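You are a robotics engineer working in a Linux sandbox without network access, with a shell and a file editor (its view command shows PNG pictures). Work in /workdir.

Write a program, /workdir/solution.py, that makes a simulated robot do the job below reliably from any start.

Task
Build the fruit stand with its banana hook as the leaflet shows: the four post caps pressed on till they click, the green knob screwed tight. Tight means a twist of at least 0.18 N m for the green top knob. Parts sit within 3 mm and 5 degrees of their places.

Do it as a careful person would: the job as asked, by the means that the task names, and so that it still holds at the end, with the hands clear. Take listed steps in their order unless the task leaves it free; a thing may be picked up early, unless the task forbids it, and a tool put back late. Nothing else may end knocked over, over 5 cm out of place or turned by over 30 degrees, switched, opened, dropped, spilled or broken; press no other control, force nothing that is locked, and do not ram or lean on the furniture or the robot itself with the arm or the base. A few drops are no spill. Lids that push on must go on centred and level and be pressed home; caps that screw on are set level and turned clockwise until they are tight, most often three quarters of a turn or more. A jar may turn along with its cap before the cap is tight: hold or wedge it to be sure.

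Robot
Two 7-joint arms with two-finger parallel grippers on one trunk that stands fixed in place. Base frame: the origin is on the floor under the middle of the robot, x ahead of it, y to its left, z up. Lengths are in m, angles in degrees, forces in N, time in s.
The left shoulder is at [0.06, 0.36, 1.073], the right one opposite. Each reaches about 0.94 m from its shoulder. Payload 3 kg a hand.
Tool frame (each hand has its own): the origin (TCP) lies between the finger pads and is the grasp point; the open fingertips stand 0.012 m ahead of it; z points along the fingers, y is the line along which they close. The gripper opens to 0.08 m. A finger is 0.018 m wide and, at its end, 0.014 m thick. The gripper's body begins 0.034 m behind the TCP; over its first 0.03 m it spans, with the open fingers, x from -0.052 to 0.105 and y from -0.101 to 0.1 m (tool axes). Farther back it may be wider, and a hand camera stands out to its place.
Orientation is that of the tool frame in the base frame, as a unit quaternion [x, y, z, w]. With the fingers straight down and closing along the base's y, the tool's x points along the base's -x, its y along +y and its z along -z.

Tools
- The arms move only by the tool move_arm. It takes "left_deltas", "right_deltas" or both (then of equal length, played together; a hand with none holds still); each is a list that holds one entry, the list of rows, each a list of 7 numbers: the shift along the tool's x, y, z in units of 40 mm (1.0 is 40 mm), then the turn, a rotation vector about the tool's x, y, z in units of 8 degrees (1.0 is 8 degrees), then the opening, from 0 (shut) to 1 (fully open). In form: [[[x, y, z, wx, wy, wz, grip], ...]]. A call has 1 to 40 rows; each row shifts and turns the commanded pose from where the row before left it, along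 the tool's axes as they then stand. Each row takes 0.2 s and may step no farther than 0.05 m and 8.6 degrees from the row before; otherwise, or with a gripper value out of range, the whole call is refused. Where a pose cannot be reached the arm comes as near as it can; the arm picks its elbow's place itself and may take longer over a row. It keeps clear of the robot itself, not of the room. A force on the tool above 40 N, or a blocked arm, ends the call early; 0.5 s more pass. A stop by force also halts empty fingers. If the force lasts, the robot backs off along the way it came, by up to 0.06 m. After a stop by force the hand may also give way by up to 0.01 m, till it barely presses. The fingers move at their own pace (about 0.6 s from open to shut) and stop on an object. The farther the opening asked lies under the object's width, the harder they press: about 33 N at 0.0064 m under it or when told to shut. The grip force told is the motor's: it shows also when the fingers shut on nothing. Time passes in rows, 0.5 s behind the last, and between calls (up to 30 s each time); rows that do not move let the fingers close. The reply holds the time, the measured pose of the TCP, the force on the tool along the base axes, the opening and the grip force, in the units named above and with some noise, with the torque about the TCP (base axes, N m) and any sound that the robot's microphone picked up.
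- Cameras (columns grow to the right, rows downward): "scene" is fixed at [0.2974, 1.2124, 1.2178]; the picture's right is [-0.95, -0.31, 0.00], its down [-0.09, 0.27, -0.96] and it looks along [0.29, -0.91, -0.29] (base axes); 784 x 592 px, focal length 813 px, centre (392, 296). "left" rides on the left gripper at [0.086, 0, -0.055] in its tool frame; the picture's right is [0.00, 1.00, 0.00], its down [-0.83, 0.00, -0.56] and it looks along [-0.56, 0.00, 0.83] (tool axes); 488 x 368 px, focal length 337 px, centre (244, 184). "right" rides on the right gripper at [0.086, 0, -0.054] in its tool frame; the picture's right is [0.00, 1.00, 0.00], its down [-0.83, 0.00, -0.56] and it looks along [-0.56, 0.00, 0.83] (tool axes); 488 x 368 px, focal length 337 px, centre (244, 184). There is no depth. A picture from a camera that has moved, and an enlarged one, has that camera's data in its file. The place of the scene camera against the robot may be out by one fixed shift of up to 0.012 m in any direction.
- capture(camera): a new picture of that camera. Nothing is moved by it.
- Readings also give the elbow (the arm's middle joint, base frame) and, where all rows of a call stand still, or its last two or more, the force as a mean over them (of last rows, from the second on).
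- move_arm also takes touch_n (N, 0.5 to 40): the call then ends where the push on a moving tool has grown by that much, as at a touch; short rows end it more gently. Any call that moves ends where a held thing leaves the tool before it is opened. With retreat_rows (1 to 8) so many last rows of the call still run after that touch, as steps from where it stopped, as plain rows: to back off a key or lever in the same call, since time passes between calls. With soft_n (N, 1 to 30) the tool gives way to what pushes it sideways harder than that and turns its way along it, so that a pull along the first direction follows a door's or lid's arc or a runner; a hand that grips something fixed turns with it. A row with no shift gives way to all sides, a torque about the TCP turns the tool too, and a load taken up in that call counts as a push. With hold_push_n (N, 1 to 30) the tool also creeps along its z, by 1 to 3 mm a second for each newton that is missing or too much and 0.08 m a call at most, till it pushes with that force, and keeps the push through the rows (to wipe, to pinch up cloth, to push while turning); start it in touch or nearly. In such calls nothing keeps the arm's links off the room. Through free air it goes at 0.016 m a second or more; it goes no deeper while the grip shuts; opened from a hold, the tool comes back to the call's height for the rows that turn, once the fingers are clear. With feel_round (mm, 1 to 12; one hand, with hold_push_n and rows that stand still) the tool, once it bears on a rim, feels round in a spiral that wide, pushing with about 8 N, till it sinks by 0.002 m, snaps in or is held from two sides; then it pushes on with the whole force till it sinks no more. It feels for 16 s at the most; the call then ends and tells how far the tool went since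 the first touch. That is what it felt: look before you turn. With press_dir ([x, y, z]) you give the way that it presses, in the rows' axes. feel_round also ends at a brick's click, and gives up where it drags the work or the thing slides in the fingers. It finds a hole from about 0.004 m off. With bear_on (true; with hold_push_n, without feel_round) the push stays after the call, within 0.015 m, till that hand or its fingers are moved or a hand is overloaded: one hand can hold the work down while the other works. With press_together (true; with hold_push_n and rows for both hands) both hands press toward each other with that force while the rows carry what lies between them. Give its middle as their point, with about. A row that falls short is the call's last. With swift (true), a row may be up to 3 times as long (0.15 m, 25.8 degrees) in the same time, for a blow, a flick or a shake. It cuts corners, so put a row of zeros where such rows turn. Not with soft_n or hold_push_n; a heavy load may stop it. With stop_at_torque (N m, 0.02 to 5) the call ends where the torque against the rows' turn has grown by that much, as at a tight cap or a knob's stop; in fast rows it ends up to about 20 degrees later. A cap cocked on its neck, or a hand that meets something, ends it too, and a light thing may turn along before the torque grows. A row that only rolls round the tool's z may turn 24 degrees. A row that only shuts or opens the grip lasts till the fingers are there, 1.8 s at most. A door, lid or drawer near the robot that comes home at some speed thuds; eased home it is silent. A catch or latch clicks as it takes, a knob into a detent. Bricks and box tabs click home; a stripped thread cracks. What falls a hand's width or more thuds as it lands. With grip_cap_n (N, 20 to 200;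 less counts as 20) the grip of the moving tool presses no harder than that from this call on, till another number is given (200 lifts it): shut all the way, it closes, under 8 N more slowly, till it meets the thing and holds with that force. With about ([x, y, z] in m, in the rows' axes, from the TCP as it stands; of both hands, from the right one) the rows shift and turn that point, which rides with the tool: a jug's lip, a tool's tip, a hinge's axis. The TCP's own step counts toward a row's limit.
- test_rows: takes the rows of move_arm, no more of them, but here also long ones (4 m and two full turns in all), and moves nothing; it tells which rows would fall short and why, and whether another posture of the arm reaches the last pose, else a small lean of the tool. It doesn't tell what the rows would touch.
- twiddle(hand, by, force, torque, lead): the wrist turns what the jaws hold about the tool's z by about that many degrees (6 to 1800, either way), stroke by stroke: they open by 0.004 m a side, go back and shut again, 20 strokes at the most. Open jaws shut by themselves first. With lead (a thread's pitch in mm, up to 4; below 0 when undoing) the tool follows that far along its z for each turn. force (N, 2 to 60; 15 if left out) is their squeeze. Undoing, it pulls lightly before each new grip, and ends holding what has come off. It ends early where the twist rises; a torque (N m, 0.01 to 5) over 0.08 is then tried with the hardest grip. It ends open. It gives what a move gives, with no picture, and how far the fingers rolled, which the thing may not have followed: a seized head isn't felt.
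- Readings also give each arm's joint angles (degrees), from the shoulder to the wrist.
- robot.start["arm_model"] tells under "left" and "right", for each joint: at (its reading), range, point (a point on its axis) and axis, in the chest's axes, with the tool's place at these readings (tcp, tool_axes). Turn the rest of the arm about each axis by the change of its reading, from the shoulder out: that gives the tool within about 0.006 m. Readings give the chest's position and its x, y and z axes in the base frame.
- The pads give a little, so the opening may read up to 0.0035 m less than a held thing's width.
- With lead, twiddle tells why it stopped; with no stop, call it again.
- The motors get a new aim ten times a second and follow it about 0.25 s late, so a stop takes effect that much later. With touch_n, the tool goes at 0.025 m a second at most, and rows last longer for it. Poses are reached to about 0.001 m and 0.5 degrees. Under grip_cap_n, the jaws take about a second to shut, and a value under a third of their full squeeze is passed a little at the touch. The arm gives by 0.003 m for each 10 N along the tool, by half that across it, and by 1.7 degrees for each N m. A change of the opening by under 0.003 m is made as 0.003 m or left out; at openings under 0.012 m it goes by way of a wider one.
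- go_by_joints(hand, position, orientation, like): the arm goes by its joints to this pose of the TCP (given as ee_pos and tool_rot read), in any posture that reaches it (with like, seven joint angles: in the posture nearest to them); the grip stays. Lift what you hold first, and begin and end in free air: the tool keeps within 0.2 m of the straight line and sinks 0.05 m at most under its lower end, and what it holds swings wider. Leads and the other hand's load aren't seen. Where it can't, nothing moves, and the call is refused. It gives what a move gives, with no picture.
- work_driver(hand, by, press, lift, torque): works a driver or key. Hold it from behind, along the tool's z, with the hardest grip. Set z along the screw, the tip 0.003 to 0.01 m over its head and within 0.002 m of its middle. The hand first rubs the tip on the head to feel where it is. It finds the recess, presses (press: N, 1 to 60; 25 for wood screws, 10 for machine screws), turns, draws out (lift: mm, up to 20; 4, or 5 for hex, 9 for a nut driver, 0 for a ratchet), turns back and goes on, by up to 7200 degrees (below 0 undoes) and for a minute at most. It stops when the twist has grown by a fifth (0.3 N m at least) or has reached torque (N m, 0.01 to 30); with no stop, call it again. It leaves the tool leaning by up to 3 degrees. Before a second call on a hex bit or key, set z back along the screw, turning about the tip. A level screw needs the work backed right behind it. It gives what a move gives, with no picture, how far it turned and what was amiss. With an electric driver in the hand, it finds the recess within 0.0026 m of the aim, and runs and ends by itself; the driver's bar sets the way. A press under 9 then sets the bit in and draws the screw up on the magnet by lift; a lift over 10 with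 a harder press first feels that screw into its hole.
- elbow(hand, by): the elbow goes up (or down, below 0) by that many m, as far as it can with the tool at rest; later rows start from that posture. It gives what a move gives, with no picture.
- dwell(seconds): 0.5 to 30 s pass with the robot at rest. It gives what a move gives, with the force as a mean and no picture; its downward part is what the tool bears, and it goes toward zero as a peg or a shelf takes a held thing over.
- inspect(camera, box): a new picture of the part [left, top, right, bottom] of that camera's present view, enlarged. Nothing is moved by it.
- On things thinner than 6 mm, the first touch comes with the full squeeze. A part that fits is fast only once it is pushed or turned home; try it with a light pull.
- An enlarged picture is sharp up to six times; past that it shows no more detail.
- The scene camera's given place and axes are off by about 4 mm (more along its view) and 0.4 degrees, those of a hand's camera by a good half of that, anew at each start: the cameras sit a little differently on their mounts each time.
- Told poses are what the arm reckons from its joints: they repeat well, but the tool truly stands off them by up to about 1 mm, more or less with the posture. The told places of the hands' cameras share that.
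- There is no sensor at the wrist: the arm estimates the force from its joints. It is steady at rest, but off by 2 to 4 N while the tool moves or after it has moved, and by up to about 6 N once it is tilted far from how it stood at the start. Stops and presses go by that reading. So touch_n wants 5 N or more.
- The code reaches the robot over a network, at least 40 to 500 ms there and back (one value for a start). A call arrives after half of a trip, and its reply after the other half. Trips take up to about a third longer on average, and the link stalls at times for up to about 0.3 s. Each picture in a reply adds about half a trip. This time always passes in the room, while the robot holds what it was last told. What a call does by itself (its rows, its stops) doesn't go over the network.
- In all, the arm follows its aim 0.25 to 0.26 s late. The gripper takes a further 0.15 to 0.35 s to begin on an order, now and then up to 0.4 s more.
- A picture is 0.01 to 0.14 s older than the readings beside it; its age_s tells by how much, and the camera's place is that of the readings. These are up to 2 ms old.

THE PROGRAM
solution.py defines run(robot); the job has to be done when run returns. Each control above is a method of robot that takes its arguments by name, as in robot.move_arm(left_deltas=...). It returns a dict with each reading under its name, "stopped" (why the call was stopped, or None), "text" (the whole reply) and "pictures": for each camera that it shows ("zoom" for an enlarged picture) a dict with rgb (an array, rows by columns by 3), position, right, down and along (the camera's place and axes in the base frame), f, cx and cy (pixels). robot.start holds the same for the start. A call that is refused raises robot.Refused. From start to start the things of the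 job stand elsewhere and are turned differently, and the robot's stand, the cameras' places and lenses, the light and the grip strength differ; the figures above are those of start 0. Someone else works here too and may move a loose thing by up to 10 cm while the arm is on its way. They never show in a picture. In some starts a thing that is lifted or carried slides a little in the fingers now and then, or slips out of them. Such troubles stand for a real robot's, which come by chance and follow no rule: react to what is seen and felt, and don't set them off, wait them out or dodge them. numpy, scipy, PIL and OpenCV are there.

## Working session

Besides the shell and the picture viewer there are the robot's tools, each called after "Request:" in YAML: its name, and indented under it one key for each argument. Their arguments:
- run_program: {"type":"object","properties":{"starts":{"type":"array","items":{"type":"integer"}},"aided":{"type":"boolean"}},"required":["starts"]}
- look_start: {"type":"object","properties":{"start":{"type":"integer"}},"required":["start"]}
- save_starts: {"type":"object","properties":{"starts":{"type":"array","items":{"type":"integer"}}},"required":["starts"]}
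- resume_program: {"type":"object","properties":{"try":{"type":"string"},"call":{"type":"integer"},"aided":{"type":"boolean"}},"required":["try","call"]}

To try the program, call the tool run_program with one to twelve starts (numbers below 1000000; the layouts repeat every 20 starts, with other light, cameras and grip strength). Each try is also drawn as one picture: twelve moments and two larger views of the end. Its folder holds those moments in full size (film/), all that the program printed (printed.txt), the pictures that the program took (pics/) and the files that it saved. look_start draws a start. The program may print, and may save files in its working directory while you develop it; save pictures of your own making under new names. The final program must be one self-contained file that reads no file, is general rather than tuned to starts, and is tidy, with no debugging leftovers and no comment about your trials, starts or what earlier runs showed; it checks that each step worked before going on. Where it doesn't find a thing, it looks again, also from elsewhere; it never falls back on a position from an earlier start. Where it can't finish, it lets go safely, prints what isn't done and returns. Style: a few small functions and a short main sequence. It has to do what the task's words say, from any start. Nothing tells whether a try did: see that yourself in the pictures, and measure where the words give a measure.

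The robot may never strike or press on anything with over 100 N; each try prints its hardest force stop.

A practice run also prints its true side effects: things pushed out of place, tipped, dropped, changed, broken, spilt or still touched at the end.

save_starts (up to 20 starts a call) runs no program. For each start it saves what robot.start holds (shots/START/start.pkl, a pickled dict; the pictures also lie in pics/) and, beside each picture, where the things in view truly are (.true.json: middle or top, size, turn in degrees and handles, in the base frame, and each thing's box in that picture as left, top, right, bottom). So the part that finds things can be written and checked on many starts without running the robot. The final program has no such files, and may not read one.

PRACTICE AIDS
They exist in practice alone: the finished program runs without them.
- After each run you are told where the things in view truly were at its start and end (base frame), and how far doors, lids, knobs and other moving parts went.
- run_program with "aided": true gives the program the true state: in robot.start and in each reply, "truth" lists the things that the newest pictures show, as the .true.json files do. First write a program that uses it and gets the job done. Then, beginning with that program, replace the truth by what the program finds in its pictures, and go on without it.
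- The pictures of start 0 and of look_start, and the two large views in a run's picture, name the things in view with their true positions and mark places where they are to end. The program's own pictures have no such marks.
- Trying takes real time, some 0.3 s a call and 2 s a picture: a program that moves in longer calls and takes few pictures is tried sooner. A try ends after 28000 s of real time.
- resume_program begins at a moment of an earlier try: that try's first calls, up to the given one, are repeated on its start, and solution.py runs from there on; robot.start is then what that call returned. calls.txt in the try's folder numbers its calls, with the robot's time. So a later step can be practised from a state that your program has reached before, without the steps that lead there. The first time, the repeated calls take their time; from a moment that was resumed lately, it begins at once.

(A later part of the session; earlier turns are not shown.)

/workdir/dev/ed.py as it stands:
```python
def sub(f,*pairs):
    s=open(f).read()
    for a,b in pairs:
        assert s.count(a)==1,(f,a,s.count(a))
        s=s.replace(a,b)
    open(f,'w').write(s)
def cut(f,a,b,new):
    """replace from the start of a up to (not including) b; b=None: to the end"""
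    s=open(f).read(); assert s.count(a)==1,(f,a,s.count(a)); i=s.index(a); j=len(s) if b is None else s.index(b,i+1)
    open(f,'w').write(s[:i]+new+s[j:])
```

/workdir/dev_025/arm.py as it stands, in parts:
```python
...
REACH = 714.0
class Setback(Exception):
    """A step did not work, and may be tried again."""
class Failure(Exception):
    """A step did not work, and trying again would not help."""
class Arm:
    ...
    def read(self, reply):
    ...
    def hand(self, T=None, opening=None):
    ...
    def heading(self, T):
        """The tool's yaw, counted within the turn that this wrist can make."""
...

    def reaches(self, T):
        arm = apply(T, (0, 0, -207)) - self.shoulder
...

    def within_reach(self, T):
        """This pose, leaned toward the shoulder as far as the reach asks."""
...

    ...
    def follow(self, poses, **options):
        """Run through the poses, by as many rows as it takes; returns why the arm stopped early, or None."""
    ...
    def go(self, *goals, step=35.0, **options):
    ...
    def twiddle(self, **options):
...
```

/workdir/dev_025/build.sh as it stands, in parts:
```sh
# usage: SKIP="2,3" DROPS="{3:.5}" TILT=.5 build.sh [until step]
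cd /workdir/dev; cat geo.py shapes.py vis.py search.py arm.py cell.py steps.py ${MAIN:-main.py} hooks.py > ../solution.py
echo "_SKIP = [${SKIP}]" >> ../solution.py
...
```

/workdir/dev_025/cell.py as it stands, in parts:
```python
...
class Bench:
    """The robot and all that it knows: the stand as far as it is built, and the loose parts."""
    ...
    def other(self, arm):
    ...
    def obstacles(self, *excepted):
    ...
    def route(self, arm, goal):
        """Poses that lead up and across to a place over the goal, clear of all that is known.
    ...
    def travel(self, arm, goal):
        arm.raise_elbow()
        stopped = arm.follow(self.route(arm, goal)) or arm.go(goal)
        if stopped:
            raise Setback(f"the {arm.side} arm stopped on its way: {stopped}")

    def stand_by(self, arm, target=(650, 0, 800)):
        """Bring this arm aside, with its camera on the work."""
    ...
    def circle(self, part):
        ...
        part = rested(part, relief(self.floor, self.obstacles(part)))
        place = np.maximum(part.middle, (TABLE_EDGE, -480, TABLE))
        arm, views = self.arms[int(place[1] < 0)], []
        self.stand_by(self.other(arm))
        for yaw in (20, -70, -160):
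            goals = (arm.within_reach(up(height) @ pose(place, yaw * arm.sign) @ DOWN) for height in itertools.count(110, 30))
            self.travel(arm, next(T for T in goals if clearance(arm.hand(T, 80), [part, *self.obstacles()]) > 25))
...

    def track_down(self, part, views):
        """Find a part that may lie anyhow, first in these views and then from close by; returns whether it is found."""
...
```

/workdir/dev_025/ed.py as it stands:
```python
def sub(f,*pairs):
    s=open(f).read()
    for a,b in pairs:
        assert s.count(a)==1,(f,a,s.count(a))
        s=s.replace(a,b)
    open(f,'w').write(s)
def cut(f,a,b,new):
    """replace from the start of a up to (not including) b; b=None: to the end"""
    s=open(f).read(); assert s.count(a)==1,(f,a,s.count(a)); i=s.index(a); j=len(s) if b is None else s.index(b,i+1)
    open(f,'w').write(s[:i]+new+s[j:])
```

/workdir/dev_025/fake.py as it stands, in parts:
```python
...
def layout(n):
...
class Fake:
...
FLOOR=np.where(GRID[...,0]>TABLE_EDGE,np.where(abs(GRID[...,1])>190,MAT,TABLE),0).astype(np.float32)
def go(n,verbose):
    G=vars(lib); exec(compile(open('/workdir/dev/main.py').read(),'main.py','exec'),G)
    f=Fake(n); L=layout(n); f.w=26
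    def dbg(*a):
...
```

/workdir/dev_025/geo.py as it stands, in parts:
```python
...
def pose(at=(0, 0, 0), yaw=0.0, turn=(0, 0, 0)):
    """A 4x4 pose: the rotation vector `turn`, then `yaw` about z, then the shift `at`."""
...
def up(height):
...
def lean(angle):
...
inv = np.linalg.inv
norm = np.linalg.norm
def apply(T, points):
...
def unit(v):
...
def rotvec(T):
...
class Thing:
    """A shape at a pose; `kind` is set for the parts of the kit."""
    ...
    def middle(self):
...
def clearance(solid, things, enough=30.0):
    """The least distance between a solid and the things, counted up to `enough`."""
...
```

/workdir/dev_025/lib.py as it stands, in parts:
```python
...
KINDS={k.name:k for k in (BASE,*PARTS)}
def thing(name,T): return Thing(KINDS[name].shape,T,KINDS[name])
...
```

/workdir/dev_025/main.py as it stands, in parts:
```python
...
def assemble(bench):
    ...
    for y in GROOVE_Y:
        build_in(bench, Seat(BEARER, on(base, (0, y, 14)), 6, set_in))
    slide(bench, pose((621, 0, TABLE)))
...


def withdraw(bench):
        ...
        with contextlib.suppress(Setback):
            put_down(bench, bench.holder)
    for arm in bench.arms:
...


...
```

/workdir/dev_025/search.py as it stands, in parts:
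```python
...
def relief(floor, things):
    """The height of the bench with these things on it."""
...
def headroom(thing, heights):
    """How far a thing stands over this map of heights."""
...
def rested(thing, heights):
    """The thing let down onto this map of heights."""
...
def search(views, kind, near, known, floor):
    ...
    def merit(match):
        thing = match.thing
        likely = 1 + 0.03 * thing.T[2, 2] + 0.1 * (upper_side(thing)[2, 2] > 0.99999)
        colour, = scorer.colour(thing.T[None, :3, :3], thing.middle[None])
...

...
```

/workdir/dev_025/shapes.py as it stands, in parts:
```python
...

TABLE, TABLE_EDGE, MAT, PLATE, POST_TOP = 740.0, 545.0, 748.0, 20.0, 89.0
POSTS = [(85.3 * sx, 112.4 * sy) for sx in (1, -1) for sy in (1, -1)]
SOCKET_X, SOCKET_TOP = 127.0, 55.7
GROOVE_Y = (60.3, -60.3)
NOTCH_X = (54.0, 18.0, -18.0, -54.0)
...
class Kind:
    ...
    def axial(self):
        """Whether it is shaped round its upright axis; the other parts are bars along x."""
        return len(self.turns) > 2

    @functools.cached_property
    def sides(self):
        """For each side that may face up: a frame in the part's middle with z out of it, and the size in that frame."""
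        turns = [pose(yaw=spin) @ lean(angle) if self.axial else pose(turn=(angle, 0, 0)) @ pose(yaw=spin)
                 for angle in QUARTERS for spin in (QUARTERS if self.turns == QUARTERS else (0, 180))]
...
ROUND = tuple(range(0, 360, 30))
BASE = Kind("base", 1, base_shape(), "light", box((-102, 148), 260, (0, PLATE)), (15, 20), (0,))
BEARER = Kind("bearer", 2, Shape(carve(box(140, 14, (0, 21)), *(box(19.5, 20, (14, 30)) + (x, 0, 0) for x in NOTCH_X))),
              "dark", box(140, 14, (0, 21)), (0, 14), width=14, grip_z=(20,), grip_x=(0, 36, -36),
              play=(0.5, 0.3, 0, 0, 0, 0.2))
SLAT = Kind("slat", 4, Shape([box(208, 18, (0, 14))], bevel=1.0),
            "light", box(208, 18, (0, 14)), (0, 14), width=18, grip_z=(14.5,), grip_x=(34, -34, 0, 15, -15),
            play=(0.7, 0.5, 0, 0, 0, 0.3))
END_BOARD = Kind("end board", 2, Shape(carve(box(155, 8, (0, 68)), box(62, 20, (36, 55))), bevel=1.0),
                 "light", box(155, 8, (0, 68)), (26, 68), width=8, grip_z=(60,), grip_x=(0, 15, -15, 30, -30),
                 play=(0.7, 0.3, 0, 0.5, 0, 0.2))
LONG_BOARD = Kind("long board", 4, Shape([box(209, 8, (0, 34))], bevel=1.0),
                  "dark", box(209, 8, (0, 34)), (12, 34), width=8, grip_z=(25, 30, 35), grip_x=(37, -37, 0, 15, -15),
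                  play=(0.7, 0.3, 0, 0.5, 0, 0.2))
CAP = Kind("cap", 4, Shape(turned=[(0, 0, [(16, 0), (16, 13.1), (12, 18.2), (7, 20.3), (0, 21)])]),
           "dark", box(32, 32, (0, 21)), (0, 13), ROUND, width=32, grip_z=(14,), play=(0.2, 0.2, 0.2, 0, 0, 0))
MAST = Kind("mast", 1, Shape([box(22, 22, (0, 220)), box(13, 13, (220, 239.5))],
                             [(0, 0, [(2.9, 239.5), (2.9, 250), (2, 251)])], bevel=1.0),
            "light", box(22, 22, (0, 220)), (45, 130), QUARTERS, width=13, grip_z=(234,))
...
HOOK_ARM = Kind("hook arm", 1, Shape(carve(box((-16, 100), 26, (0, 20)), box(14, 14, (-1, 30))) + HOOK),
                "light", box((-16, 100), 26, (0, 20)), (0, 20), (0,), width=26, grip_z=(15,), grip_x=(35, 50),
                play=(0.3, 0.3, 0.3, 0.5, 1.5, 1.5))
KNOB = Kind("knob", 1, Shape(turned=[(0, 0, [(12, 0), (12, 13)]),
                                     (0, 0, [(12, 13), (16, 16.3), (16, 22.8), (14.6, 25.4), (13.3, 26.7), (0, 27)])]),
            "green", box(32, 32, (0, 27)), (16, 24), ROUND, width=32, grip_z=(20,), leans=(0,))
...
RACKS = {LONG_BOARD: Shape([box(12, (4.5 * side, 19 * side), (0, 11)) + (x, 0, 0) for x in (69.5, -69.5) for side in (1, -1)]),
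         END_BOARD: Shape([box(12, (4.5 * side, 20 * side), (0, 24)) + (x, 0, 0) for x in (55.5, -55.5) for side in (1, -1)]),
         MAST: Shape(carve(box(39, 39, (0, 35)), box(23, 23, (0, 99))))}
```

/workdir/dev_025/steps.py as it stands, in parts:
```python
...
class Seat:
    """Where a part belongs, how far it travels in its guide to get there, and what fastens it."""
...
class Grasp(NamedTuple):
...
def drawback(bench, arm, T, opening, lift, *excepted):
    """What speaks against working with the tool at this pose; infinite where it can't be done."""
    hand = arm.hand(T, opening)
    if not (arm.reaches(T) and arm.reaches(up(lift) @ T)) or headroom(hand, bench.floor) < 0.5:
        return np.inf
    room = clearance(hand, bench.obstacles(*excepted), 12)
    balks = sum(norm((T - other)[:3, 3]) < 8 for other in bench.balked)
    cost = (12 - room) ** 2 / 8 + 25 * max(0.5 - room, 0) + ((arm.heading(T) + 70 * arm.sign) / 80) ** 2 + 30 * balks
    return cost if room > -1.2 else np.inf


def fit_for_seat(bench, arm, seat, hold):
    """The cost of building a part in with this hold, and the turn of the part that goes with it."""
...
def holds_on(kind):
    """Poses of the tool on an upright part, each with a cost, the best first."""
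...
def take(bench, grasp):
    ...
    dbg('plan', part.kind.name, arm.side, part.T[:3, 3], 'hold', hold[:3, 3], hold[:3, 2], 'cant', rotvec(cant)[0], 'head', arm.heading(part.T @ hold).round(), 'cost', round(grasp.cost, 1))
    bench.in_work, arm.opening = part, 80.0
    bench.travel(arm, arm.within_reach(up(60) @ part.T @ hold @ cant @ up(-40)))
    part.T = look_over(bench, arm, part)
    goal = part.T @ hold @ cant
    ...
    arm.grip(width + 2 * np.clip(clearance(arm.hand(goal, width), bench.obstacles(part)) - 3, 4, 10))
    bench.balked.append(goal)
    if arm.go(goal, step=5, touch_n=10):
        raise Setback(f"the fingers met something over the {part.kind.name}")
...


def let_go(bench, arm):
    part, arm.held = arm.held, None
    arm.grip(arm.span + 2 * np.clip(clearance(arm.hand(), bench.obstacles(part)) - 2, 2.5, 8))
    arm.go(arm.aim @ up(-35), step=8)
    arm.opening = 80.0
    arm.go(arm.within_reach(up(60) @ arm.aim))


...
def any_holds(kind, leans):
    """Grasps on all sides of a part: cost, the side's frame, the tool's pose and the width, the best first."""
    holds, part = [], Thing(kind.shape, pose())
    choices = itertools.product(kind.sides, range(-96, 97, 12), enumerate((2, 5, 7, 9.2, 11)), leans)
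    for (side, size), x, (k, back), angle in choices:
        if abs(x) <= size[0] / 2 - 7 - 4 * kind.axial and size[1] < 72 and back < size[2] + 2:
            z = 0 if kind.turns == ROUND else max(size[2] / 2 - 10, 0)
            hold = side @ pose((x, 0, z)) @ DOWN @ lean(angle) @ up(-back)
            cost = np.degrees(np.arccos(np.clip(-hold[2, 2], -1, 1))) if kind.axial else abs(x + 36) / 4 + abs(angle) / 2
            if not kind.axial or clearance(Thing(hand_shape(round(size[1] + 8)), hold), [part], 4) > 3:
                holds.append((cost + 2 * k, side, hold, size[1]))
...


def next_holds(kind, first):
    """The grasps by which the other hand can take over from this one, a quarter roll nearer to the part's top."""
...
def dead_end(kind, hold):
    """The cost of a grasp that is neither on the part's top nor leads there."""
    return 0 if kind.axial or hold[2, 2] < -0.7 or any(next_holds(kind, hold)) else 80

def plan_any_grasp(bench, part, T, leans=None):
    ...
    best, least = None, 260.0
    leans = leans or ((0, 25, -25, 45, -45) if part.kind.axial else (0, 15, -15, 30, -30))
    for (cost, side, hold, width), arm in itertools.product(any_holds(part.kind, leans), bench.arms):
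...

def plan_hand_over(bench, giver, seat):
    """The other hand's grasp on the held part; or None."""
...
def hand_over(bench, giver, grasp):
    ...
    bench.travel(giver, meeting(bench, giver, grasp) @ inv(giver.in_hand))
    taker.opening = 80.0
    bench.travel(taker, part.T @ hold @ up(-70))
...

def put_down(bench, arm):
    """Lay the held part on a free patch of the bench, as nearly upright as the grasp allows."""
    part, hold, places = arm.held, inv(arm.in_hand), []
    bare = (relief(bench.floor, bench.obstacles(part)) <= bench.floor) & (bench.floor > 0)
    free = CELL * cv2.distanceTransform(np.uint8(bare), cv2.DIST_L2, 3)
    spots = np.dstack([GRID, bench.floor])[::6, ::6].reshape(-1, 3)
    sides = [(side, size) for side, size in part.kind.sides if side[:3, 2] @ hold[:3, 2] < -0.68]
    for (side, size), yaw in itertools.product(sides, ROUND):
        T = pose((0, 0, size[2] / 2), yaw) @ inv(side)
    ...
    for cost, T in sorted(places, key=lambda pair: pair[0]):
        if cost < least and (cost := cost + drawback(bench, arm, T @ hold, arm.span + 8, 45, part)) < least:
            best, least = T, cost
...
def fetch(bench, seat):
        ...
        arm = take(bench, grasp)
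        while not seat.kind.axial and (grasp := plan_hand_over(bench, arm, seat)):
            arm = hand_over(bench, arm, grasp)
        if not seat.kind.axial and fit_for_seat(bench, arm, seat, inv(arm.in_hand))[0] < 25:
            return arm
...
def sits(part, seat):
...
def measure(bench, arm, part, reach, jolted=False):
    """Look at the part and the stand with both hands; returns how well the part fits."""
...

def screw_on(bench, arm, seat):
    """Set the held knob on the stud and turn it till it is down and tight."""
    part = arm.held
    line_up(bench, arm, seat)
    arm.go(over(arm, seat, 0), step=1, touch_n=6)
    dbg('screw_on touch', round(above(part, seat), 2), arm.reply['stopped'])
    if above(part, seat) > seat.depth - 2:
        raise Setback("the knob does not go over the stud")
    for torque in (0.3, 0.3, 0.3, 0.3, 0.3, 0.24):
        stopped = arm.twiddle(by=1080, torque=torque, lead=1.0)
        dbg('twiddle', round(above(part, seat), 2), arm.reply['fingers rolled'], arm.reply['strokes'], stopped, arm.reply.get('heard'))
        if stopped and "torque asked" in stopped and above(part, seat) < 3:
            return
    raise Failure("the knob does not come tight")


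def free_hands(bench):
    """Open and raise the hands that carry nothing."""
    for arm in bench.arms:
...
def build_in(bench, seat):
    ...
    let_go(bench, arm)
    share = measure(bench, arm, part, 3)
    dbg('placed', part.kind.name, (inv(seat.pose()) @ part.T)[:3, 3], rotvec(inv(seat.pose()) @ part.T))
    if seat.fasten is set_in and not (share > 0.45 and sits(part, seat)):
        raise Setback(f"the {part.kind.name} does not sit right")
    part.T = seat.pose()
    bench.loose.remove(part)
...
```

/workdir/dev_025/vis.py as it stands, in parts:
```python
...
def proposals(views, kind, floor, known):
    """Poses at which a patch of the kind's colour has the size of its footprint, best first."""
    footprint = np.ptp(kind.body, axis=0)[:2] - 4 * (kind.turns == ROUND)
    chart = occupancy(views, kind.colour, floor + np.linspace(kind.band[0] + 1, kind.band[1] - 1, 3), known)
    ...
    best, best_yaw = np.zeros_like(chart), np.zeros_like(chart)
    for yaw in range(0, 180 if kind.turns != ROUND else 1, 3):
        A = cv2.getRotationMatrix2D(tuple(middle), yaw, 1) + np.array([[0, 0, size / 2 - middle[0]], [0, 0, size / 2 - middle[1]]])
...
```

```bash
cd /workdir/dev; python3 - <<'EOF'
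from ed import *
import re
sub('shapes.py',
("TABLE, TABLE_EDGE, MAT, PLATE, POST_TOP = 740.0, 545.0, 748.0, 20.0, 89.0",
 "TABLE, MAT, TABLE_EDGE, WALL = 740.0, 748.0, 545.0, -600.0\nPLATE, POST_TOP = 20.0, 89.0"),
('''        return len(self.turns) > 2
''','''        return len(self.turns) > 2

    @property
    def round(self):
        return self.turns == ROUND
'''))
for f in ('vis.py','search.py','steps.py'):
    s=open(f).read()
    s=re.sub(r'\(((?:part\.)?kind)\.turns != ROUND\)',r'(not \1.round)',s)
    s=s.replace('4 * (kind.turns == ROUND)','4 * kind.round').replace('kind.turns == ROUND','kind.round').replace('180 if kind.turns != ROUND else 1','1 if kind.round else 180')
    open(f,'w').write(s)
cut('arm.py','    def reaches(self, T):','    def within_reach','''    def posture(self, T):
        """With the elbow up: the wrist's distance from the shoulder, its bend, and its roll from the middle of its range."""
        arm = apply(T, (0, 0, -207)) - self.shoulder
        along = arm @ T[:3, 2]
        wrist = np.hypot(norm(arm - along * T[:3, 2]) - 88, along)
        ahead = unit(arm)
        below = unit(ahead[2] * ahead - (0, 0, 1))
        pitch = np.radians(np.interp(wrist, (300, 600, 720), (64, 41, 18)))
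        x, y, _ = (np.cos(pitch) * ahead + np.sin(pitch) * below) @ T[:3, :3]
        bend = np.arcsin((np.cos(pitch) * below - np.sin(pitch) * ahead) @ T[:3, 2] * 0.999)
        return wrist, np.degrees(bend), (np.degrees(np.arctan2(-self.sign * y, -x)) + 225) % 360 - 180

    def reaches(self, T):
        """Whether the arm can take this pose, clear of the wall; a hard roll swings its elbow out."""
        wrist, _, roll = self.posture(T)
        clear = min(T[1, 3], apply(T, (0, 0, -207))[1]) > WALL + 112 + 2.5 * max(-roll - 95, 0)
        return clear and 290 < wrist < REACH and abs(roll) < 150 and abs(self.heading(T) + 70 * self.sign) < 165

    def strain(self, T):
        """How awkward this pose is for the wrist; infinite where the arm can't take it."""
        _, bend, roll = self.posture(T)
        if bend < -10 or not self.reaches(T):
            return np.inf
        return ((self.heading(T) + 70 * self.sign) / 80) ** 2 + 0.3 * max(abs(roll) - 125, 0) + 2 * max(10 - bend, 0)

''')
sub('cell.py',
('''        stopped = arm.follow(self.route(arm, goal)) or arm.go(goal)
        if stopped:
''','''        way = self.route(arm, goal)
        if stopped := arm.follow(way) or arm.go(goal):
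            passed = way[:np.argmin([norm(inv(T) @ arm.T @ up(-200) - up(-200)) for T in way]) + 1]
            arm.follow(passed[:-5:-1])
'''),
('''        place = np.maximum(part.middle, (TABLE_EDGE, -480, TABLE))
''','''        place = np.maximum((*part.middle[:2], apply(part.T, part.shape.corners)[:, 2].max()), (TABLE_EDGE, WALL + 160, TABLE))
'''),
("for yaw in (20, -70, -160):","for yaw in (30, -55, -140):"),
("itertools.count(110, 30)","itertools.count(95, 30)"))
sub('search.py',("likely = 1 + 0.03 * thing.T[2, 2]","likely = 1 + (0.3 if kind is MAST else 0.03) * thing.T[2, 2]"))
sub('steps.py',
('''    hand = arm.hand(T, opening)
    if not (arm.reaches(T) and arm.reaches(up(lift) @ T)) or headroom(hand, bench.floor) < 0.5:
''','''    hand, strain = arm.hand(T, opening), arm.strain(T)
    if strain == np.inf or not arm.reaches(up(lift) @ T) or headroom(hand, bench.floor) < 0.5:
'''),
("25 * max(0.5 - room, 0) + ((arm.heading(T) + 70 * arm.sign) / 80) ** 2 + 30 * balks","25 * max(0.5 - room, 0) + strain + 30 * balks"),
('''    bench.in_work, arm.opening = part, 80.0
    bench.travel(arm, arm.within_reach(up(60)''','''    bench.in_work, arm.opening = part, 80.0
    bench.balked.append(part.T @ hold)
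    bench.travel(arm, arm.within_reach(up(60)'''),
("    bench.balked.append(goal)\n",""),
('''    holds, part = [], Thing(kind.shape, pose())
''','''    part = Thing(kind.shape, pose())
    holds = [(0, pose(), pose(yaw=turn) @ holds_on(kind)[0][1], kind.width) for turn in kind.turns if kind is MAST]
'''),
("size[0] / 2 - 7 - 4 * kind.axial","size[0] / 2 - 7 - 4 * kind.round"),
('''            cost = np.degrees(np.arccos(np.clip(-hold[2, 2], -1, 1))) if kind.axial else abs(x + 36) / 4 + abs(angle) / 2
            if not kind.axial or clearance''','''            slant = np.degrees(np.arccos(np.clip(-hold[2, 2], -1, 1)))
            cost = slant if kind.round else abs(x + 36 * (not kind.axial)) / 4 + abs(angle) / 2
            if kind.round or clearance'''),
("return 0 if kind.axial or hold","return 0 if kind.round or hold"),
("(0, 25, -25, 45, -45) if part.kind.axial","(0, 25, -25, 45, -45) if part.kind.round"),
("drawback(bench, arm, T @ hold, arm.span + 8, 45, part)","drawback(bench, arm, up(4 * part.kind.round) @ T @ hold, arm.span + 8, 45, part)"),
("& (bench.floor > 0)\n","& (bench.floor > 0) & (GRID[..., 1] > WALL + 130)\n"),
("while not seat.kind.axial and","while not seat.kind.round and"),
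("if not seat.kind.axial and fit_for_seat","if not seat.kind.round and fit_for_seat"))
cut('steps.py','def plan_hand_over','    taker.opening = 80.0','''def meeting(giver, taker, hold, height):
    """The least strain with which both hands, leaning toward each other, can hold the part; and its pose for that."""
    first = inv(giver.in_hand)
    across, upward = unit(hold[:3, 2] - first[:3, 2]) * giver.sign, -unit(hold[:3, 2] + first[:3, 2])
    turn = pose()
    turn[:3, :3] = np.cross(across, upward), across, upward
    poses = {yaw: pose((630, 60, height), yaw) @ turn @ pose(-(first + hold)[:3, 3] / 2) for yaw in range(-45, 46, 15)}
    options = ((abs(yaw) / 5 + giver.strain(T @ first) + taker.strain(T @ hold), T) for yaw, T in poses.items())
    return min(options, key=lambda option: option[0])


def plan_hand_over(bench, giver, seat):
    """The other hand's grasp on the held part; or None."""
    part, taker, best, least = giver.held, bench.other(giver), None, np.inf
    for cost, hold, width in next_holds(part.kind, inv(giver.in_hand)):
        if cost < least:
            cost += min(fit_for_seat(bench, taker, seat, hold)[0], 60) + dead_end(part.kind, hold)
        if cost < least and (cost := cost + meeting(giver, taker, hold, 960)[0]) < least:
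            best, least = Grasp(cost, taker, part, hold, width), cost
    return best


def hand_over(bench, giver, grasp):
    """Pass the held part to the other hand; returns that arm."""
    _, taker, part, hold, width, _ = grasp
    for strain, T in (meeting(giver, taker, hold, height) for height in range(900, 1100, 20)):
        solids = Thing(part.shape, T), giver.hand(T @ inv(giver.in_hand)), taker.hand(T @ hold)
        if strain < np.inf and min(clearance(solid, bench.obstacles(part)) for solid in solids) > 25:
            break
    else:
        raise Setback("there is no room to hand over")
    dbg('hand_over', part.kind.name, giver.side, 'hold', hold[:3, 3], hold[:3, 2], 'from', inv(giver.in_hand)[:3, 3], round(grasp.cost, 1), 'strain', round(strain, 1), (T @ hold)[:3, 3], np.round(giver.posture(T @ inv(giver.in_hand))), np.round(taker.posture(T @ hold)))
    bench.travel(giver, T @ inv(giver.in_hand))
''')
cut('steps.py','def screw_on','def free_hands','''def screw_on(bench, arm, seat):
    """Set the held knob on the stud and turn it till it is down and tight."""
    line_up(bench, arm, seat)
    arm.go(over(arm, seat, 0), step=1, touch_n=6)
    thread = above(arm.held, seat)
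    dbg('screw_on touch', round(thread, 2), arm.reply['stopped'])
    if thread > seat.depth - 2:
        raise Setback("the knob does not go over the stud")
    for torque in (0.3, 0.3, 0.3, 0.3, 0.3, 0.24):
        stopped = arm.twiddle(by=1080, torque=torque, lead=PITCH)
        thread -= PITCH * arm.reply["fingers rolled"] / 360
        dbg('twiddle', round(thread, 2), round(above(arm.held, seat), 2), arm.reply['fingers rolled'], arm.reply['strokes'], stopped, arm.reply.get('heard'))
        if stopped and "torque asked" in stopped and thread < 3:
            return
    raise Failure("the knob does not come tight")


''')
sub('shapes.py',("SOCKET_X, SOCKET_TOP = 127.0, 55.7","SOCKET_X, SOCKET_TOP, PITCH = 127.0, 55.7, 1.0"))
EOF
for g in "0 1 2 3 4" "5 6 7 8 9" "10 11 12 13 14" "15 16 17 18 19"; do OMP_NUM_THREADS=1 python3 fake.py 1 $g > "/tmp/fk_${g%% *}.txt" 2>&1 & done; wait; cat /tmp/fk_0.txt /tmp/fk_5.txt /tmp/fk_10.txt /tmp/fk_15.txt > /tmp/fake_new.txt; diff <(sed 's/cost.*//;s/cpu.*//' /tmp/fake_old.txt) <(sed 's/cost.*//;s/cpu.*//' /tmp/fake_new.txt) | cut -c1-150 | head -40; nproc
```

```text
2
```

```bash
cd /workdir/dev; wc -l /tmp/fake_new.txt; python3 - <<'EOF'
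from ed import *
sub('steps.py',('''    share = measure(bench, arm, part, 3)
    dbg('placed', part.kind.name, (inv(seat.pose()) @ part.T)[:3, 3], rotvec(inv(seat.pose()) @ part.T))
    if seat.fasten is set_in and not (share > 0.45 and sits(part, seat)):
        raise Setback(f"the {part.kind.name} does not sit right")
''','''    if seat.fasten is set_in and not (measure(bench, arm, part, 3) > 0.45 and sits(part, seat)):
        raise Setback(f"the {part.kind.name} does not sit right")
    dbg('placed', part.kind.name, (inv(seat.pose()) @ part.T)[:3, 3], rotvec(inv(seat.pose()) @ part.T))
'''))
EOF
cat > fk2.py <<'EOF'
"""fk2.py kind n [verbose]: recovery planning for a part lying anyhow, with the kinematic stand-in"""
import sys
args=sys.argv[1:]; sys.argv[1:]=[]
from fake import *
G=vars(lib); exec(compile(open('/workdir/dev/main.py').read(),'main.py','exec'),G)
kind=KINDS[args[0].replace('_',' ')]; V=len(args)>2
ORDER=[BEARER,SLAT,END_BOARD,LONG_BOARD,CAP,MAST,HOOK_ARM,KNOB]
def trial(seed):
    rng=np.random.default_rng(seed); f=Fake(seed%20); L=layout(seed%20); b=Bench(f); f.bench=b; f.w=26
    b.floor=FLOOR; b.racks=[Thing(RACKS[t.kind],t.T) for t in L if t.kind in RACKS]
    base=Thing(BASE.shape,pose((621,0,TABLE)) if kind is not BEARER else pose((680,15,TABLE)),BASE); b.stand=[base]
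    seats={BEARER:[(pose((0,y,14)),6) for y in GROOVE_Y],SLAT:[(pose((x,0,28),90),7) for x in NOTCH_X],END_BOARD:[(pose((0,y,PLATE)),69) for y in (112.4,-112.4)],
      LONG_BOARD:[(pose((x,0,z),90),89-z) for z in (20,54) for x in (85.3,-85.3)],CAP:[(pose((x,y,89)),8) for x,y in POSTS],MAST:[(pose((127,0,20)),35.7)],HOOK_ARM:[(pose((127,0,240),180),19.5)],KNOB:[(pose((127,0,260)),11)]}
    for k in ORDER[:ORDER.index(kind)]: b.stand+=[Thing(k.shape,base.T@T,k) for T,_ in seats[k]]
    b.loose=[t for t in L if t.kind in ORDER[ORDER.index(kind):]]
    part=next(t for t in b.loose if t.kind is kind); home=part.middle
    H=relief(b.floor,b.obstacles(part))
    while 1:
        S,size=kind.sides[rng.integers(len(kind.sides))]
        if S[2,2]>.9 or (kind is MAST and S[2,2]<-.9): continue
        at=home+rng.normal(0,60,3)*(1,1,0)+(-40 if kind is MAST else 0,30*-np.sign(home[1]),0)
        part.T=pose(at,rng.uniform(0,360))@lean(-17*(kind is KNOB)*S[2,0])@inv(S); part.T=rested(part,H).T
        P=apply(part.T,kind.shape.corners)
        if part.middle[2]<MAT+size[2]/2+4 and part.middle[0]>570 and P[:,1].min()>WALL+10 and P[:,0].max()<930: break
    log=[]
    def dbg(*a):
        if V and a[0] not in('route','  lined','entered','set_in','placed','  seen') : print('   ',*a)
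        if a[0]=='route' and a[5]<15: log.append('ROOM%d'%a[5])
        if a[0] in('plan','hand_over','put_down','drag','SETBACK'): log.append(a[0][:4] if a[0]!='SETBACK' else str(a[1]))
    pin=Arm.pinch
    def pinch(s,p,h,w): f.w=w; pin(s,p,h,w)
    G.update(dbg=dbg,look_over=lambda b,a,p:p.T,measure=lambda *a,**k:1,sits=lambda p,s:True,fit=lambda *a:[Match(None,1)],print=lambda *a:0)
    Bench.look=lambda *a:None; Bench.track_down=lambda *a:True
    def stop(s): raise Failure('')
    Bench.survey=stop; Arm.pinch=pinch
    for a in b.arms: b.stand_by(a)
    t=time.time(); start=(part.middle.round(),part.T[:3,2].round(1))
    try: G['build_in'](b,Seat(kind,lambda:base.T@seats[kind][0][0],seats[kind][0][1],set_in)); ok='ok'
    except Failure: ok='FAIL'
    Arm.pinch=pin
    print(seed,ok,*start,' '.join(log),round(time.time()-t),'s')
for seed in eval(args[1]): trial(seed)
EOF
python3 fk2.py mast "range(16)" 2>&1 | cut -c1-170
```

```text
400 /tmp/fake_new.txt
0 ok [ 688. -344.  759.] [ 0.9 -0.4  0. ] plan hand 3 s
1 ok [ 819. -449.  759.] [-0.9 -0.4  0. ] plan hand 1 s
2 ok [ 774. -380.  759.] [-0.8 -0.6 -0. ] plan hand 1 s
3 ok [ 684. -369.  759.] [-0.8 -0.7  0. ] plan hand 1 s
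4 ok [ 777. -347.  759.] [1.  0.3 0. ] plan hand 1 s
5 ok [ 725. -366.  759.] [ 0.9  0.3 -0. ] plan hand 1 s
6 ok [ 836. -422.  759.] [-0.2  1.   0. ] plan hand 1 s
7 ok [ 687. -365.  759.] [-1.  -0.3  0. ] plan hand 1 s
8 ok [ 725. -434.  759.] [-0.7  0.7  0. ] plan hand 1 s
9 ok [ 778. -329.  759.] [ 1.   0.2 -0. ] plan hand 1 s
10 ok [ 756. -396.  759.] [ 0. -1. -0.] plan hand 2 s
11 ok [ 747. -450.  759.] [-1.   0.1 -0. ] plan hand 1 s
12 ok [ 785. -435.  759.] [-0.6  0.8  0. ] plan hand 1 s
13 ok [ 752. -377.  759.] [-0.8  0.6 -0. ] plan hand 1 s
14 ok [ 756. -444.  759.] [-0.6 -0.8 -0. ] plan hand 1 s
15 ok [ 713. -369.  759.] [-0.9  0.5 -0. ] plan hand 1 s
```

```bash
cd /workdir/dev; python3 fk2.py mast "[0,1,6,10]" v 2>&1 | cut -c1-230; (python3 fk2.py knob "range(10)" 2>&1 | cut -c1-170 > /tmp/a.txt & python3 fk2.py cap "range(10)" 2>&1 | cut -c1-170 > /tmp/b.txt; wait); cat /tmp/a.txt /tmp/b.txt
```

```text
    plan mast right [ 585.42 -303.63  759.  ] hold [  3.   0. 110.] [-1.  0. -0.] cant 0.0 head 159.0 cost 7.1
    hand_over mast right hold [  0.   0. 234.] [ 0.  0. -1.] from [  3.   0. 110.] 4.8 strain 4.8 [630.   104.9  982.78] [531.  15. 104.] [495.  25.  16.]
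0 ok [ 688. -344.  759.] [ 0.9 -0.4  0. ] plan hand 3 s
    plan mast right [ 920.19 -406.62  759.  ] hold [  3.   0. 110.] [-1.  0. -0.] cant 0.0 head 23.0 cost 9.6
    hand_over mast right hold [  0.   0. 234.] [ 0.  0. -1.] from [  3.   0. 110.] 4.8 strain 4.8 [630.   104.9  982.78] [531.  15. 104.] [495.  25.  16.]
1 ok [ 819. -449.  759.] [-0.9 -0.4  0. ] plan hand 1 s
    plan mast right [ 859.86 -529.75  759.  ] hold [ 0.  3. 98.] [-0. -1.  0.] cant 0.0 head 103.0 cost 13.7
    hand_over mast right hold [  0.   0. 234.] [-0.  0. -1.] from [ 0.  3. 98.] 0.9 strain 0.8 [630.   109.14 987.02] [530.  15. -76.] [495.  25.  16.]
6 ok [ 836. -422.  759.] [-0.2  1.   0. ] plan hand 1 s
    plan mast right [ 753.42 -285.91  759.  ] hold [  0.   3. 110.] [-0. -1. -0.] cant 0.0 head 91.0 cost 7.6
    hand_over mast right hold [  0.   0. 234.] [-0.  0. -1.] from [  0.   3. 110.] 4.8 strain 4.8 [630.   104.9  982.78] [531.  15. 104.] [495.  25.  16.]
10 ok [ 756. -396.  759.] [ 0. -1. -0.] plan hand 2 s
0 ok [ 621. -295.  763.] [ 0.4 -0.9  0.3] plan put_ plan 2 s
1 ok [ 665. -318.  763.] [ 0.4 -0.9  0.3] plan put_ plan 2 s
2 FAIL [ 584. -360.  763.] [-0.8 -0.6  0.3] plan put_ plan put_ plan put_ plan put_ plan put_ plan put_ the knob can't be set right 13 s
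   UNREACHED rows 2 right [606.78 303.29 860.19]
3 ok [ 629. -356.  763.] [0.8 0.5 0.3] plan put_ ROOM-7 ROOM-2 plan 6 s
   UNREACHED rows 2 right [615.65 269.17 835.04]
   UNREACHED rows 1 left [ 640.14 -128.63  835.41]
   UNREACHED rows 2 left [ 606.78 -295.29  835.41]
4 ok [ 613. -252.  762.] [ 0.  0. -1.] plan put_ plan put_ ROOM-8 ROOM0 plan put_ ROOM-12 ROOM-2 plan 15 s
   UNREACHED rows 2 right [606.78 303.29 860.19]
5 ok [ 620. -369.  763.] [0.9 0.3 0.3] plan put_ ROOM-7 ROOM-3 plan 6 s
6 FAIL [ 741. -503.  763.] [0.4 0.9 0.3] the knob can't be got at 1 s
   UNREACHED rows 2 right [606.78 303.29 890.19]
7 ok [ 627. -344.  763.] [-0.3  0.9  0.3] plan put_ ROOM-8 ROOM-1 plan 7 s
8 ok [ 605. -382.  763.] [-0.7 -0.6  0.3] plan put_ plan 2 s
   UNREACHED rows 2 right [639.05 158.17 890.19]
9 ok [ 630. -434.  763.] [0.2 0.9 0.3] plan put_ ROOM-8 ROOM-1 plan 7 s
0 FAIL [ 725. -223.  758.] [ 0.  0. -1.] drag plan put_ plan put_ the cap can't be got at 7 s
1 FAIL [ 718. -338.  758.] [ 0.  0. -1.] plan put_ plan put_ the cap can't be got at 6 s
2 FAIL [ 660. -330.  764.] [-0.8 -0.6 -0. ] the cap can't be got at 0 s
3 FAIL [ 705. -326.  764.] [0.9 0.5 0. ] the cap can't be got at 0 s
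4 FAIL [ 686. -217.  758.] [ 0.  0. -1.] plan put_ plan put_ the cap can't be got at 6 s
5 FAIL [ 609. -319.  758.] [-0. -0. -1.] drag plan put_ the cap can't be got at 6 s
6 FAIL [ 815. -470.  764.] [0.5 0.9 0. ] the cap can't be got at 0 s
7 FAIL [ 703. -316.  764.] [-0.3  1.  -0. ] the cap can't be got at 0 s
8 FAIL [ 681. -355.  764.] [-0.8 -0.6  0. ] the cap can't be got at 0 s
9 FAIL [ 785. -329.  764.] [ 1.  -0.1 -0. ] the cap can't be got at 0 s
```

```bash
cd /workdir/dev; python3 - <<'EOF'
from ed import *
sub('steps.py',("size[0] / 2 - 7 - 4 * kind.round","size[0] / 2 - 7"),
("    spots = np.dstack([GRID, bench.floor])[::6, ::6].reshape(-1, 3)\n","    spots = np.dstack([GRID, bench.floor])[::6, ::6].reshape(-1, 3)\n    spots = spots[arm.sign * spots[:, 1] > -100]\n"))
EOF
python3 fk2.py knob "[2,3,4]" v 2>&1 | cut -c1-170 | head -50
```

```text
    plan knob right [ 594.07 -352.19  759.48] hold [-1.81  0.   14.35] [ 0.91 -0.   -0.42] cant 0.0 head 36.0 cost 71.1
    put_down knob right [ 739.69 -289.25  764.  ] [-0. -0. -1.] [-0.87 -0.5   0.  ] 50.7
    plan knob right [ 739.69 -289.25  764.  ] hold [-1.81  0.   14.35] [ 0.91 -0.   -0.42] cant 0.0 head 30.0 cost 73.0
    put_down knob right [ 739.69 -289.25  764.  ] [-0. -0. -1.] [-0.87 -0.5   0.  ] 50.7
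    plan knob right [ 739.69 -289.25  764.  ] hold [-1.81  0.   14.35] [ 0.91 -0.   -0.42] cant 0.0 head 30.0 cost 73.0
    put_down knob right [ 739.69 -289.25  764.  ] [-0. -0. -1.] [-0.87 -0.5   0.  ] 50.7
    plan knob right [ 739.69 -289.25  764.  ] hold [-1.81  0.   14.35] [ 0.91 -0.   -0.42] cant 0.0 head 30.0 cost 73.0
    put_down knob right [ 739.69 -289.25  764.  ] [-0. -0. -1.] [-0.87 -0.5   0.  ] 50.7
    plan knob right [ 739.69 -289.25  764.  ] hold [-1.81  0.   14.35] [ 0.91 -0.   -0.42] cant 0.0 head 30.0 cost 73.0
    put_down knob right [ 739.69 -289.25  764.  ] [-0. -0. -1.] [-0.87 -0.5   0.  ] 50.7
    plan knob right [ 739.69 -289.25  764.  ] hold [-1.81  0.   14.35] [ 0.91 -0.   -0.42] cant 0.0 head 30.0 cost 73.0
    put_down knob right [ 739.69 -289.25  764.  ] [-0. -0. -1.] [-0.87 -0.5   0.  ] 50.7
    SETBACK the knob can't be set right
2 FAIL [ 584. -360.  763.] [-0.8 -0.6  0.3] plan put_ plan put_ plan put_ plan put_ plan put_ plan put_ the knob can't be set right 10 s
    plan knob right [ 617.51 -362.85  759.48] hold [-1.41  0.   14.91] [ 0.71  0.   -0.71] cant 0.0 head 31.0 cost 51.4
    put_down knob right [ 662.75 -307.69  764.  ] [-0.  0. -1.] [-0.5   0.87  0.  ] 53.2
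    plan knob right [ 662.75 -307.69  764.  ] hold [-1.41  0.   14.91] [ 0.71  0.   -0.71] cant 0.0 head 120.0 cost 52.0
    put_down knob right [ 662.75 -307.69  764.  ] [-0.  0. -1.] [-0.5   0.87  0.  ] 53.2
    plan knob right [ 662.75 -307.69  764.  ] hold [-1.41  0.   14.91] [ 0.71  0.   -0.71] cant 0.0 head 120.0 cost 52.0
    put_down knob right [ 662.75 -307.69  764.  ] [-0.  0. -1.] [-0.5   0.87  0.  ] 53.2
    plan knob right [ 662.75 -307.69  764.  ] hold [-1.41  0.   14.91] [ 0.71  0.   -0.71] cant 0.0 head 120.0 cost 52.0
    put_down knob right [ 662.75 -307.69  764.  ] [-0.  0. -1.] [-0.5   0.87  0.  ] 53.2
    plan knob right [ 662.75 -307.69  764.  ] hold [-1.41  0.   14.91] [ 0.71  0.   -0.71] cant 0.0 head 120.0 cost 52.0
    put_down knob right [ 662.75 -307.69  764.  ] [-0.  0. -1.] [-0.5   0.87  0.  ] 53.2
    plan knob right [ 662.75 -307.69  764.  ] hold [-1.41  0.   14.91] [ 0.71  0.   -0.71] cant 0.0 head 120.0 cost 52.0
    put_down knob right [ 662.75 -307.69  764.  ] [-0.  0. -1.] [-0.5   0.87  0.  ] 53.2
    SETBACK the knob can't be set right
3 FAIL [ 629. -356.  763.] [0.8 0.5 0.3] plan put_ plan put_ plan put_ plan put_ plan put_ plan put_ the knob can't be set right 22 s
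    plan knob right [ 612.52 -252.18  775.  ] hold [-2.11  0.    8.97] [0.42 0.   0.91] cant 0.0 head 39.0 cost 163.3
    put_down knob right [ 656. -296.  775.] [-0.5  -0.87  0.  ] [-0. -0. -1.] 120.3
    plan knob right [ 656. -296.  775.] hold [-3.54  0.    9.96] [0.71 0.   0.71] cant 0.0 head 60.0 cost 143.7
    put_down knob right [ 656. -296.  775.] [-0.5  -0.87  0.  ] [-0. -0. -1.] 120.3
    plan knob right [ 656. -296.  775.] hold [-3.54  0.    9.96] [0.71 0.   0.71] cant 0.0 head 60.0 cost 143.7
    put_down knob right [ 656. -296.  775.] [-0.5  -0.87  0.  ] [-0. -0. -1.] 120.3
    plan knob right [ 656. -296.  775.] hold [-3.54  0.    9.96] [0.71 0.   0.71] cant 0.0 head 60.0 cost 143.7
    put_down knob right [ 656. -296.  775.] [-0.5  -0.87  0.  ] [-0. -0. -1.] 120.3
    plan knob right [ 656. -296.  775.] hold [-3.54  0.    9.96] [0.71 0.   0.71] cant 0.0 head 60.0 cost 143.7
    put_down knob right [ 656. -296.  775.] [-0.5  -0.87  0.  ] [-0. -0. -1.] 120.3
    plan knob right [ 656. -296.  775.] hold [-3.54  0.    9.96] [0.71 0.   0.71] cant 0.0 head 60.0 cost 143.7
    put_down knob right [ 656. -296.  775.] [-0.5  -0.87  0.  ] [-0. -0. -1.] 120.3
    SETBACK the knob can't be set right
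4 FAIL [ 613. -252.  762.] [ 0.  0. -1.] plan put_ plan put_ plan put_ plan put_ plan put_ plan put_ the knob can't be set right 15 s
```

```bash
cd /workdir/dev; python3 - <<'EOF'
from ed import *
sub('steps.py',
('''def put_down(bench, arm):
    """Lay the held part on a free patch of the bench, as nearly upright as the grasp allows."""
    part, hold, places = arm.held, inv(arm.in_hand), []
''','''def eased(kind, hold):
    """The grasp as it will be once a round part, let go at a slant, has righted itself."""
    middle = kind.body.mean(0)
    holds = (pose(middle, turn=angle * hold[:3, 1]) @ pose(-middle) @ hold for angle in range(-24, 25, 2))
    return min(holds, key=lambda other: other[2, 2]) if kind.round else hold


def put_down(bench, arm):
    """Lay the held part on a free patch of the bench, as nearly upright as the grasp allows."""
    part, hold, places = arm.held, eased(arm.held.kind, inv(arm.in_hand)), []
'''),
('''    let_go(bench, arm)
    part.T = best
''','''    let_go(bench, arm)
    part.T = best
    if part.kind.round and not bench.track_down(part, []):
        raise Setback(f"the {part.kind.name} is not where it was put")
'''))
EOF
(python3 fk2.py knob "range(14)" 2>&1 | cut -c1-170 > /tmp/a.txt & python3 fk2.py cap "range(14)" 2>&1 | cut -c1-170 > /tmp/b.txt; wait); cat /tmp/a.txt /tmp/b.txt
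```

```text
0 ok [ 621. -295.  763.] [ 0.4 -0.9  0.3] plan put_ plan 1 s
1 ok [ 665. -318.  763.] [ 0.4 -0.9  0.3] plan put_ plan 1 s
2 ok [ 584. -360.  763.] [-0.8 -0.6  0.3] plan put_ plan 1 s
3 ok [ 629. -356.  763.] [0.8 0.5 0.3] plan put_ plan 1 s
4 FAIL [ 613. -252.  762.] [ 0.  0. -1.] plan there is no room to put the knob down 3 s
5 ok [ 620. -369.  763.] [0.9 0.3 0.3] plan put_ plan 1 s
6 FAIL [ 741. -503.  763.] [0.4 0.9 0.3] the knob can't be got at 1 s
7 ok [ 627. -344.  763.] [-0.3  0.9  0.3] plan put_ plan 1 s
8 ok [ 605. -382.  763.] [-0.7 -0.6  0.3] plan put_ plan 1 s
9 ok [ 630. -434.  763.] [0.2 0.9 0.3] plan put_ plan 1 s
10 ok [ 618. -279.  763.] [-0.9  0.4  0.3] plan ROOM-13 put_ ROOM-16 plan 3 s
11 ok [ 684. -360.  763.] [ 0.9 -0.4  0.3] plan put_ plan 1 s
12 ok [ 695. -303.  762.] [ 0. -0. -1.] plan put_ plan ROOM-19 put_ ROOM-8 plan 5 s
13 ok [ 657. -230.  763.] [ 0.8 -0.5  0.3] plan put_ plan 1 s
   UNREACHED rows 5 right [ 558.88 -342.73  787.19]
0 ok [ 725. -223.  758.] [ 0.  0. -1.] drag plan put_ plan put_ plan put_ plan 6 s
1 FAIL [ 718. -338.  758.] [ 0.  0. -1.] plan put_ plan put_ plan there is no room to put the cap down 4 s
2 FAIL [ 660. -330.  764.] [-0.8 -0.6 -0. ] plan there is no room to put the cap down 3 s
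3 FAIL [ 705. -326.  764.] [0.9 0.5 0. ] plan there is no room to put the cap down 2 s
4 FAIL [ 686. -217.  758.] [ 0.  0. -1.] plan put_ plan there is no room to put the cap down 3 s
5 FAIL [ 609. -319.  758.] [-0. -0. -1.] drag plan put_ plan there is no room to put the cap down 4 s
6 FAIL [ 815. -470.  764.] [0.5 0.9 0. ] plan put_ plan there is no room to put the cap down 4 s
7 ok [ 703. -316.  764.] [-0.3  1.  -0. ] plan put_ plan 1 s
8 FAIL [ 681. -355.  764.] [-0.8 -0.6  0. ] plan put_ plan there is no room to put the cap down 3 s
9 FAIL [ 785. -329.  764.] [ 1.  -0.1 -0. ] plan put_ plan there is no room to put the cap down 4 s
10 FAIL [ 643. -346.  764.] [-1.  -0.1 -0. ] plan put_ plan there is no room to put the cap down 3 s
   UNREACHED rows 4 right [ 723.87 -303.4   797.23]
   UNREACHED rows 1 right [ 723.87 -303.4   797.23]
   UNREACHED rows 2 right [ 703.48 -323.    768.95]
11 ok [ 722. -306.  764.] [0.7 0.7 0. ] drag plan put_ plan 3 s
12 ok [ 652. -207.  764.] [ 0.9 -0.4 -0. ] plan put_ plan 1 s
13 FAIL [ 733. -198.  764.] [ 0.8 -0.5 -0. ] plan there is no room to put the cap down 2 s
```

```bash
cd /workdir/dev; sed -i 's/up(4 \* part.kind.round)/up(8 * part.kind.round)/' steps.py; (python3 fk2.py knob "[10,12]" v 2>&1 | cut -c1-170 > /tmp/a.txt & python3 fk2.py cap "range(14)" 2>&1 | cut -c1-170 > /tmp/b.txt; wait); cat /tmp/a.txt /tmp/b.txt
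```

```text
    plan knob left [ 629.11 -285.24  759.48] hold [ 1.41  0.   14.91] [-0.71  0.   -0.71] cant 0.0 head -27.0 cost 53.9
    put_down knob left [656. 304. 748.] [ 0.5  -0.87  0.  ] [0. 0. 1.] 0.3
    plan knob left [656. 304. 748.] hold [ 0.  0. 20.] [ 0.  0. -1.] cant 0.0 head -60.0 cost 8.0
10 ok [ 618. -279.  763.] [-0.9  0.4  0.3] plan ROOM-13 put_ ROOM-16 plan 3 s
    plan knob right [ 694.77 -302.5   775.  ] hold [ 3.54 -0.    9.96] [-0.71  0.    0.71] cant 0.0 head -54.0 cost 146.4
    put_down knob right [ 667.69 -302.75  764.  ] [ 0. -0.  1.] [-0.87  0.5   0.  ] 48.3
    plan knob left [ 667.69 -302.75  764.  ] hold [ 1.41 -0.   14.91] [-0.71  0.   -0.71] cant 0.0 head -210.0 cost 57.1
    put_down knob left [656. 304. 748.] [-0.5   0.87  0.  ] [0. 0. 1.] 0.3
    plan knob left [656. 304. 748.] hold [ 0.  0. 20.] [-0.  0. -1.] cant 0.0 head -60.0 cost 8.0
12 ok [ 695. -303.  762.] [ 0. -0. -1.] plan put_ plan ROOM-19 put_ ROOM-8 plan 5 s
   UNREACHED rows 5 right [ 558.88 -342.73  787.19]
0 ok [ 725. -223.  758.] [ 0.  0. -1.] drag plan put_ plan put_ plan put_ plan 6 s
1 ok [ 718. -338.  758.] [ 0.  0. -1.] plan put_ plan put_ plan put_ plan 4 s
2 ok [ 660. -330.  764.] [-0.8 -0.6 -0. ] plan put_ plan 1 s
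3 ok [ 705. -326.  764.] [0.9 0.5 0. ] plan put_ plan 4 s
4 ok [ 686. -217.  758.] [ 0.  0. -1.] plan put_ plan ROOM3 put_ plan 4 s
5 ok [ 609. -319.  758.] [-0. -0. -1.] drag plan put_ plan put_ plan 5 s
   UNREACHED rows 5 right [ 559.86 -341.02  784.92]
6 ok [ 815. -470.  764.] [0.5 0.9 0. ] plan put_ plan put_ plan 5 s
7 ok [ 703. -316.  764.] [-0.3  1.  -0. ] plan put_ plan 1 s
8 ok [ 681. -355.  764.] [-0.8 -0.6  0. ] plan put_ plan put_ plan 4 s
9 ok [ 785. -329.  764.] [ 1.  -0.1 -0. ] plan put_ plan put_ plan 5 s
10 ok [ 643. -346.  764.] [-1.  -0.1 -0. ] plan put_ plan put_ plan 3 s
   UNREACHED rows 4 right [ 723.87 -303.4   797.23]
   UNREACHED rows 1 right [ 723.87 -303.4   797.23]
   UNREACHED rows 2 right [ 703.48 -323.    768.95]
11 ok [ 722. -306.  764.] [0.7 0.7 0. ] drag plan put_ plan 2 s
12 ok [ 652. -207.  764.] [ 0.9 -0.4 -0. ] plan put_ plan 1 s
   UNREACHED rows 5 right [ 559.86 -341.02  784.92]
13 ok [ 733. -198.  764.] [ 0.8 -0.5 -0. ] plan put_ plan 3 s
```

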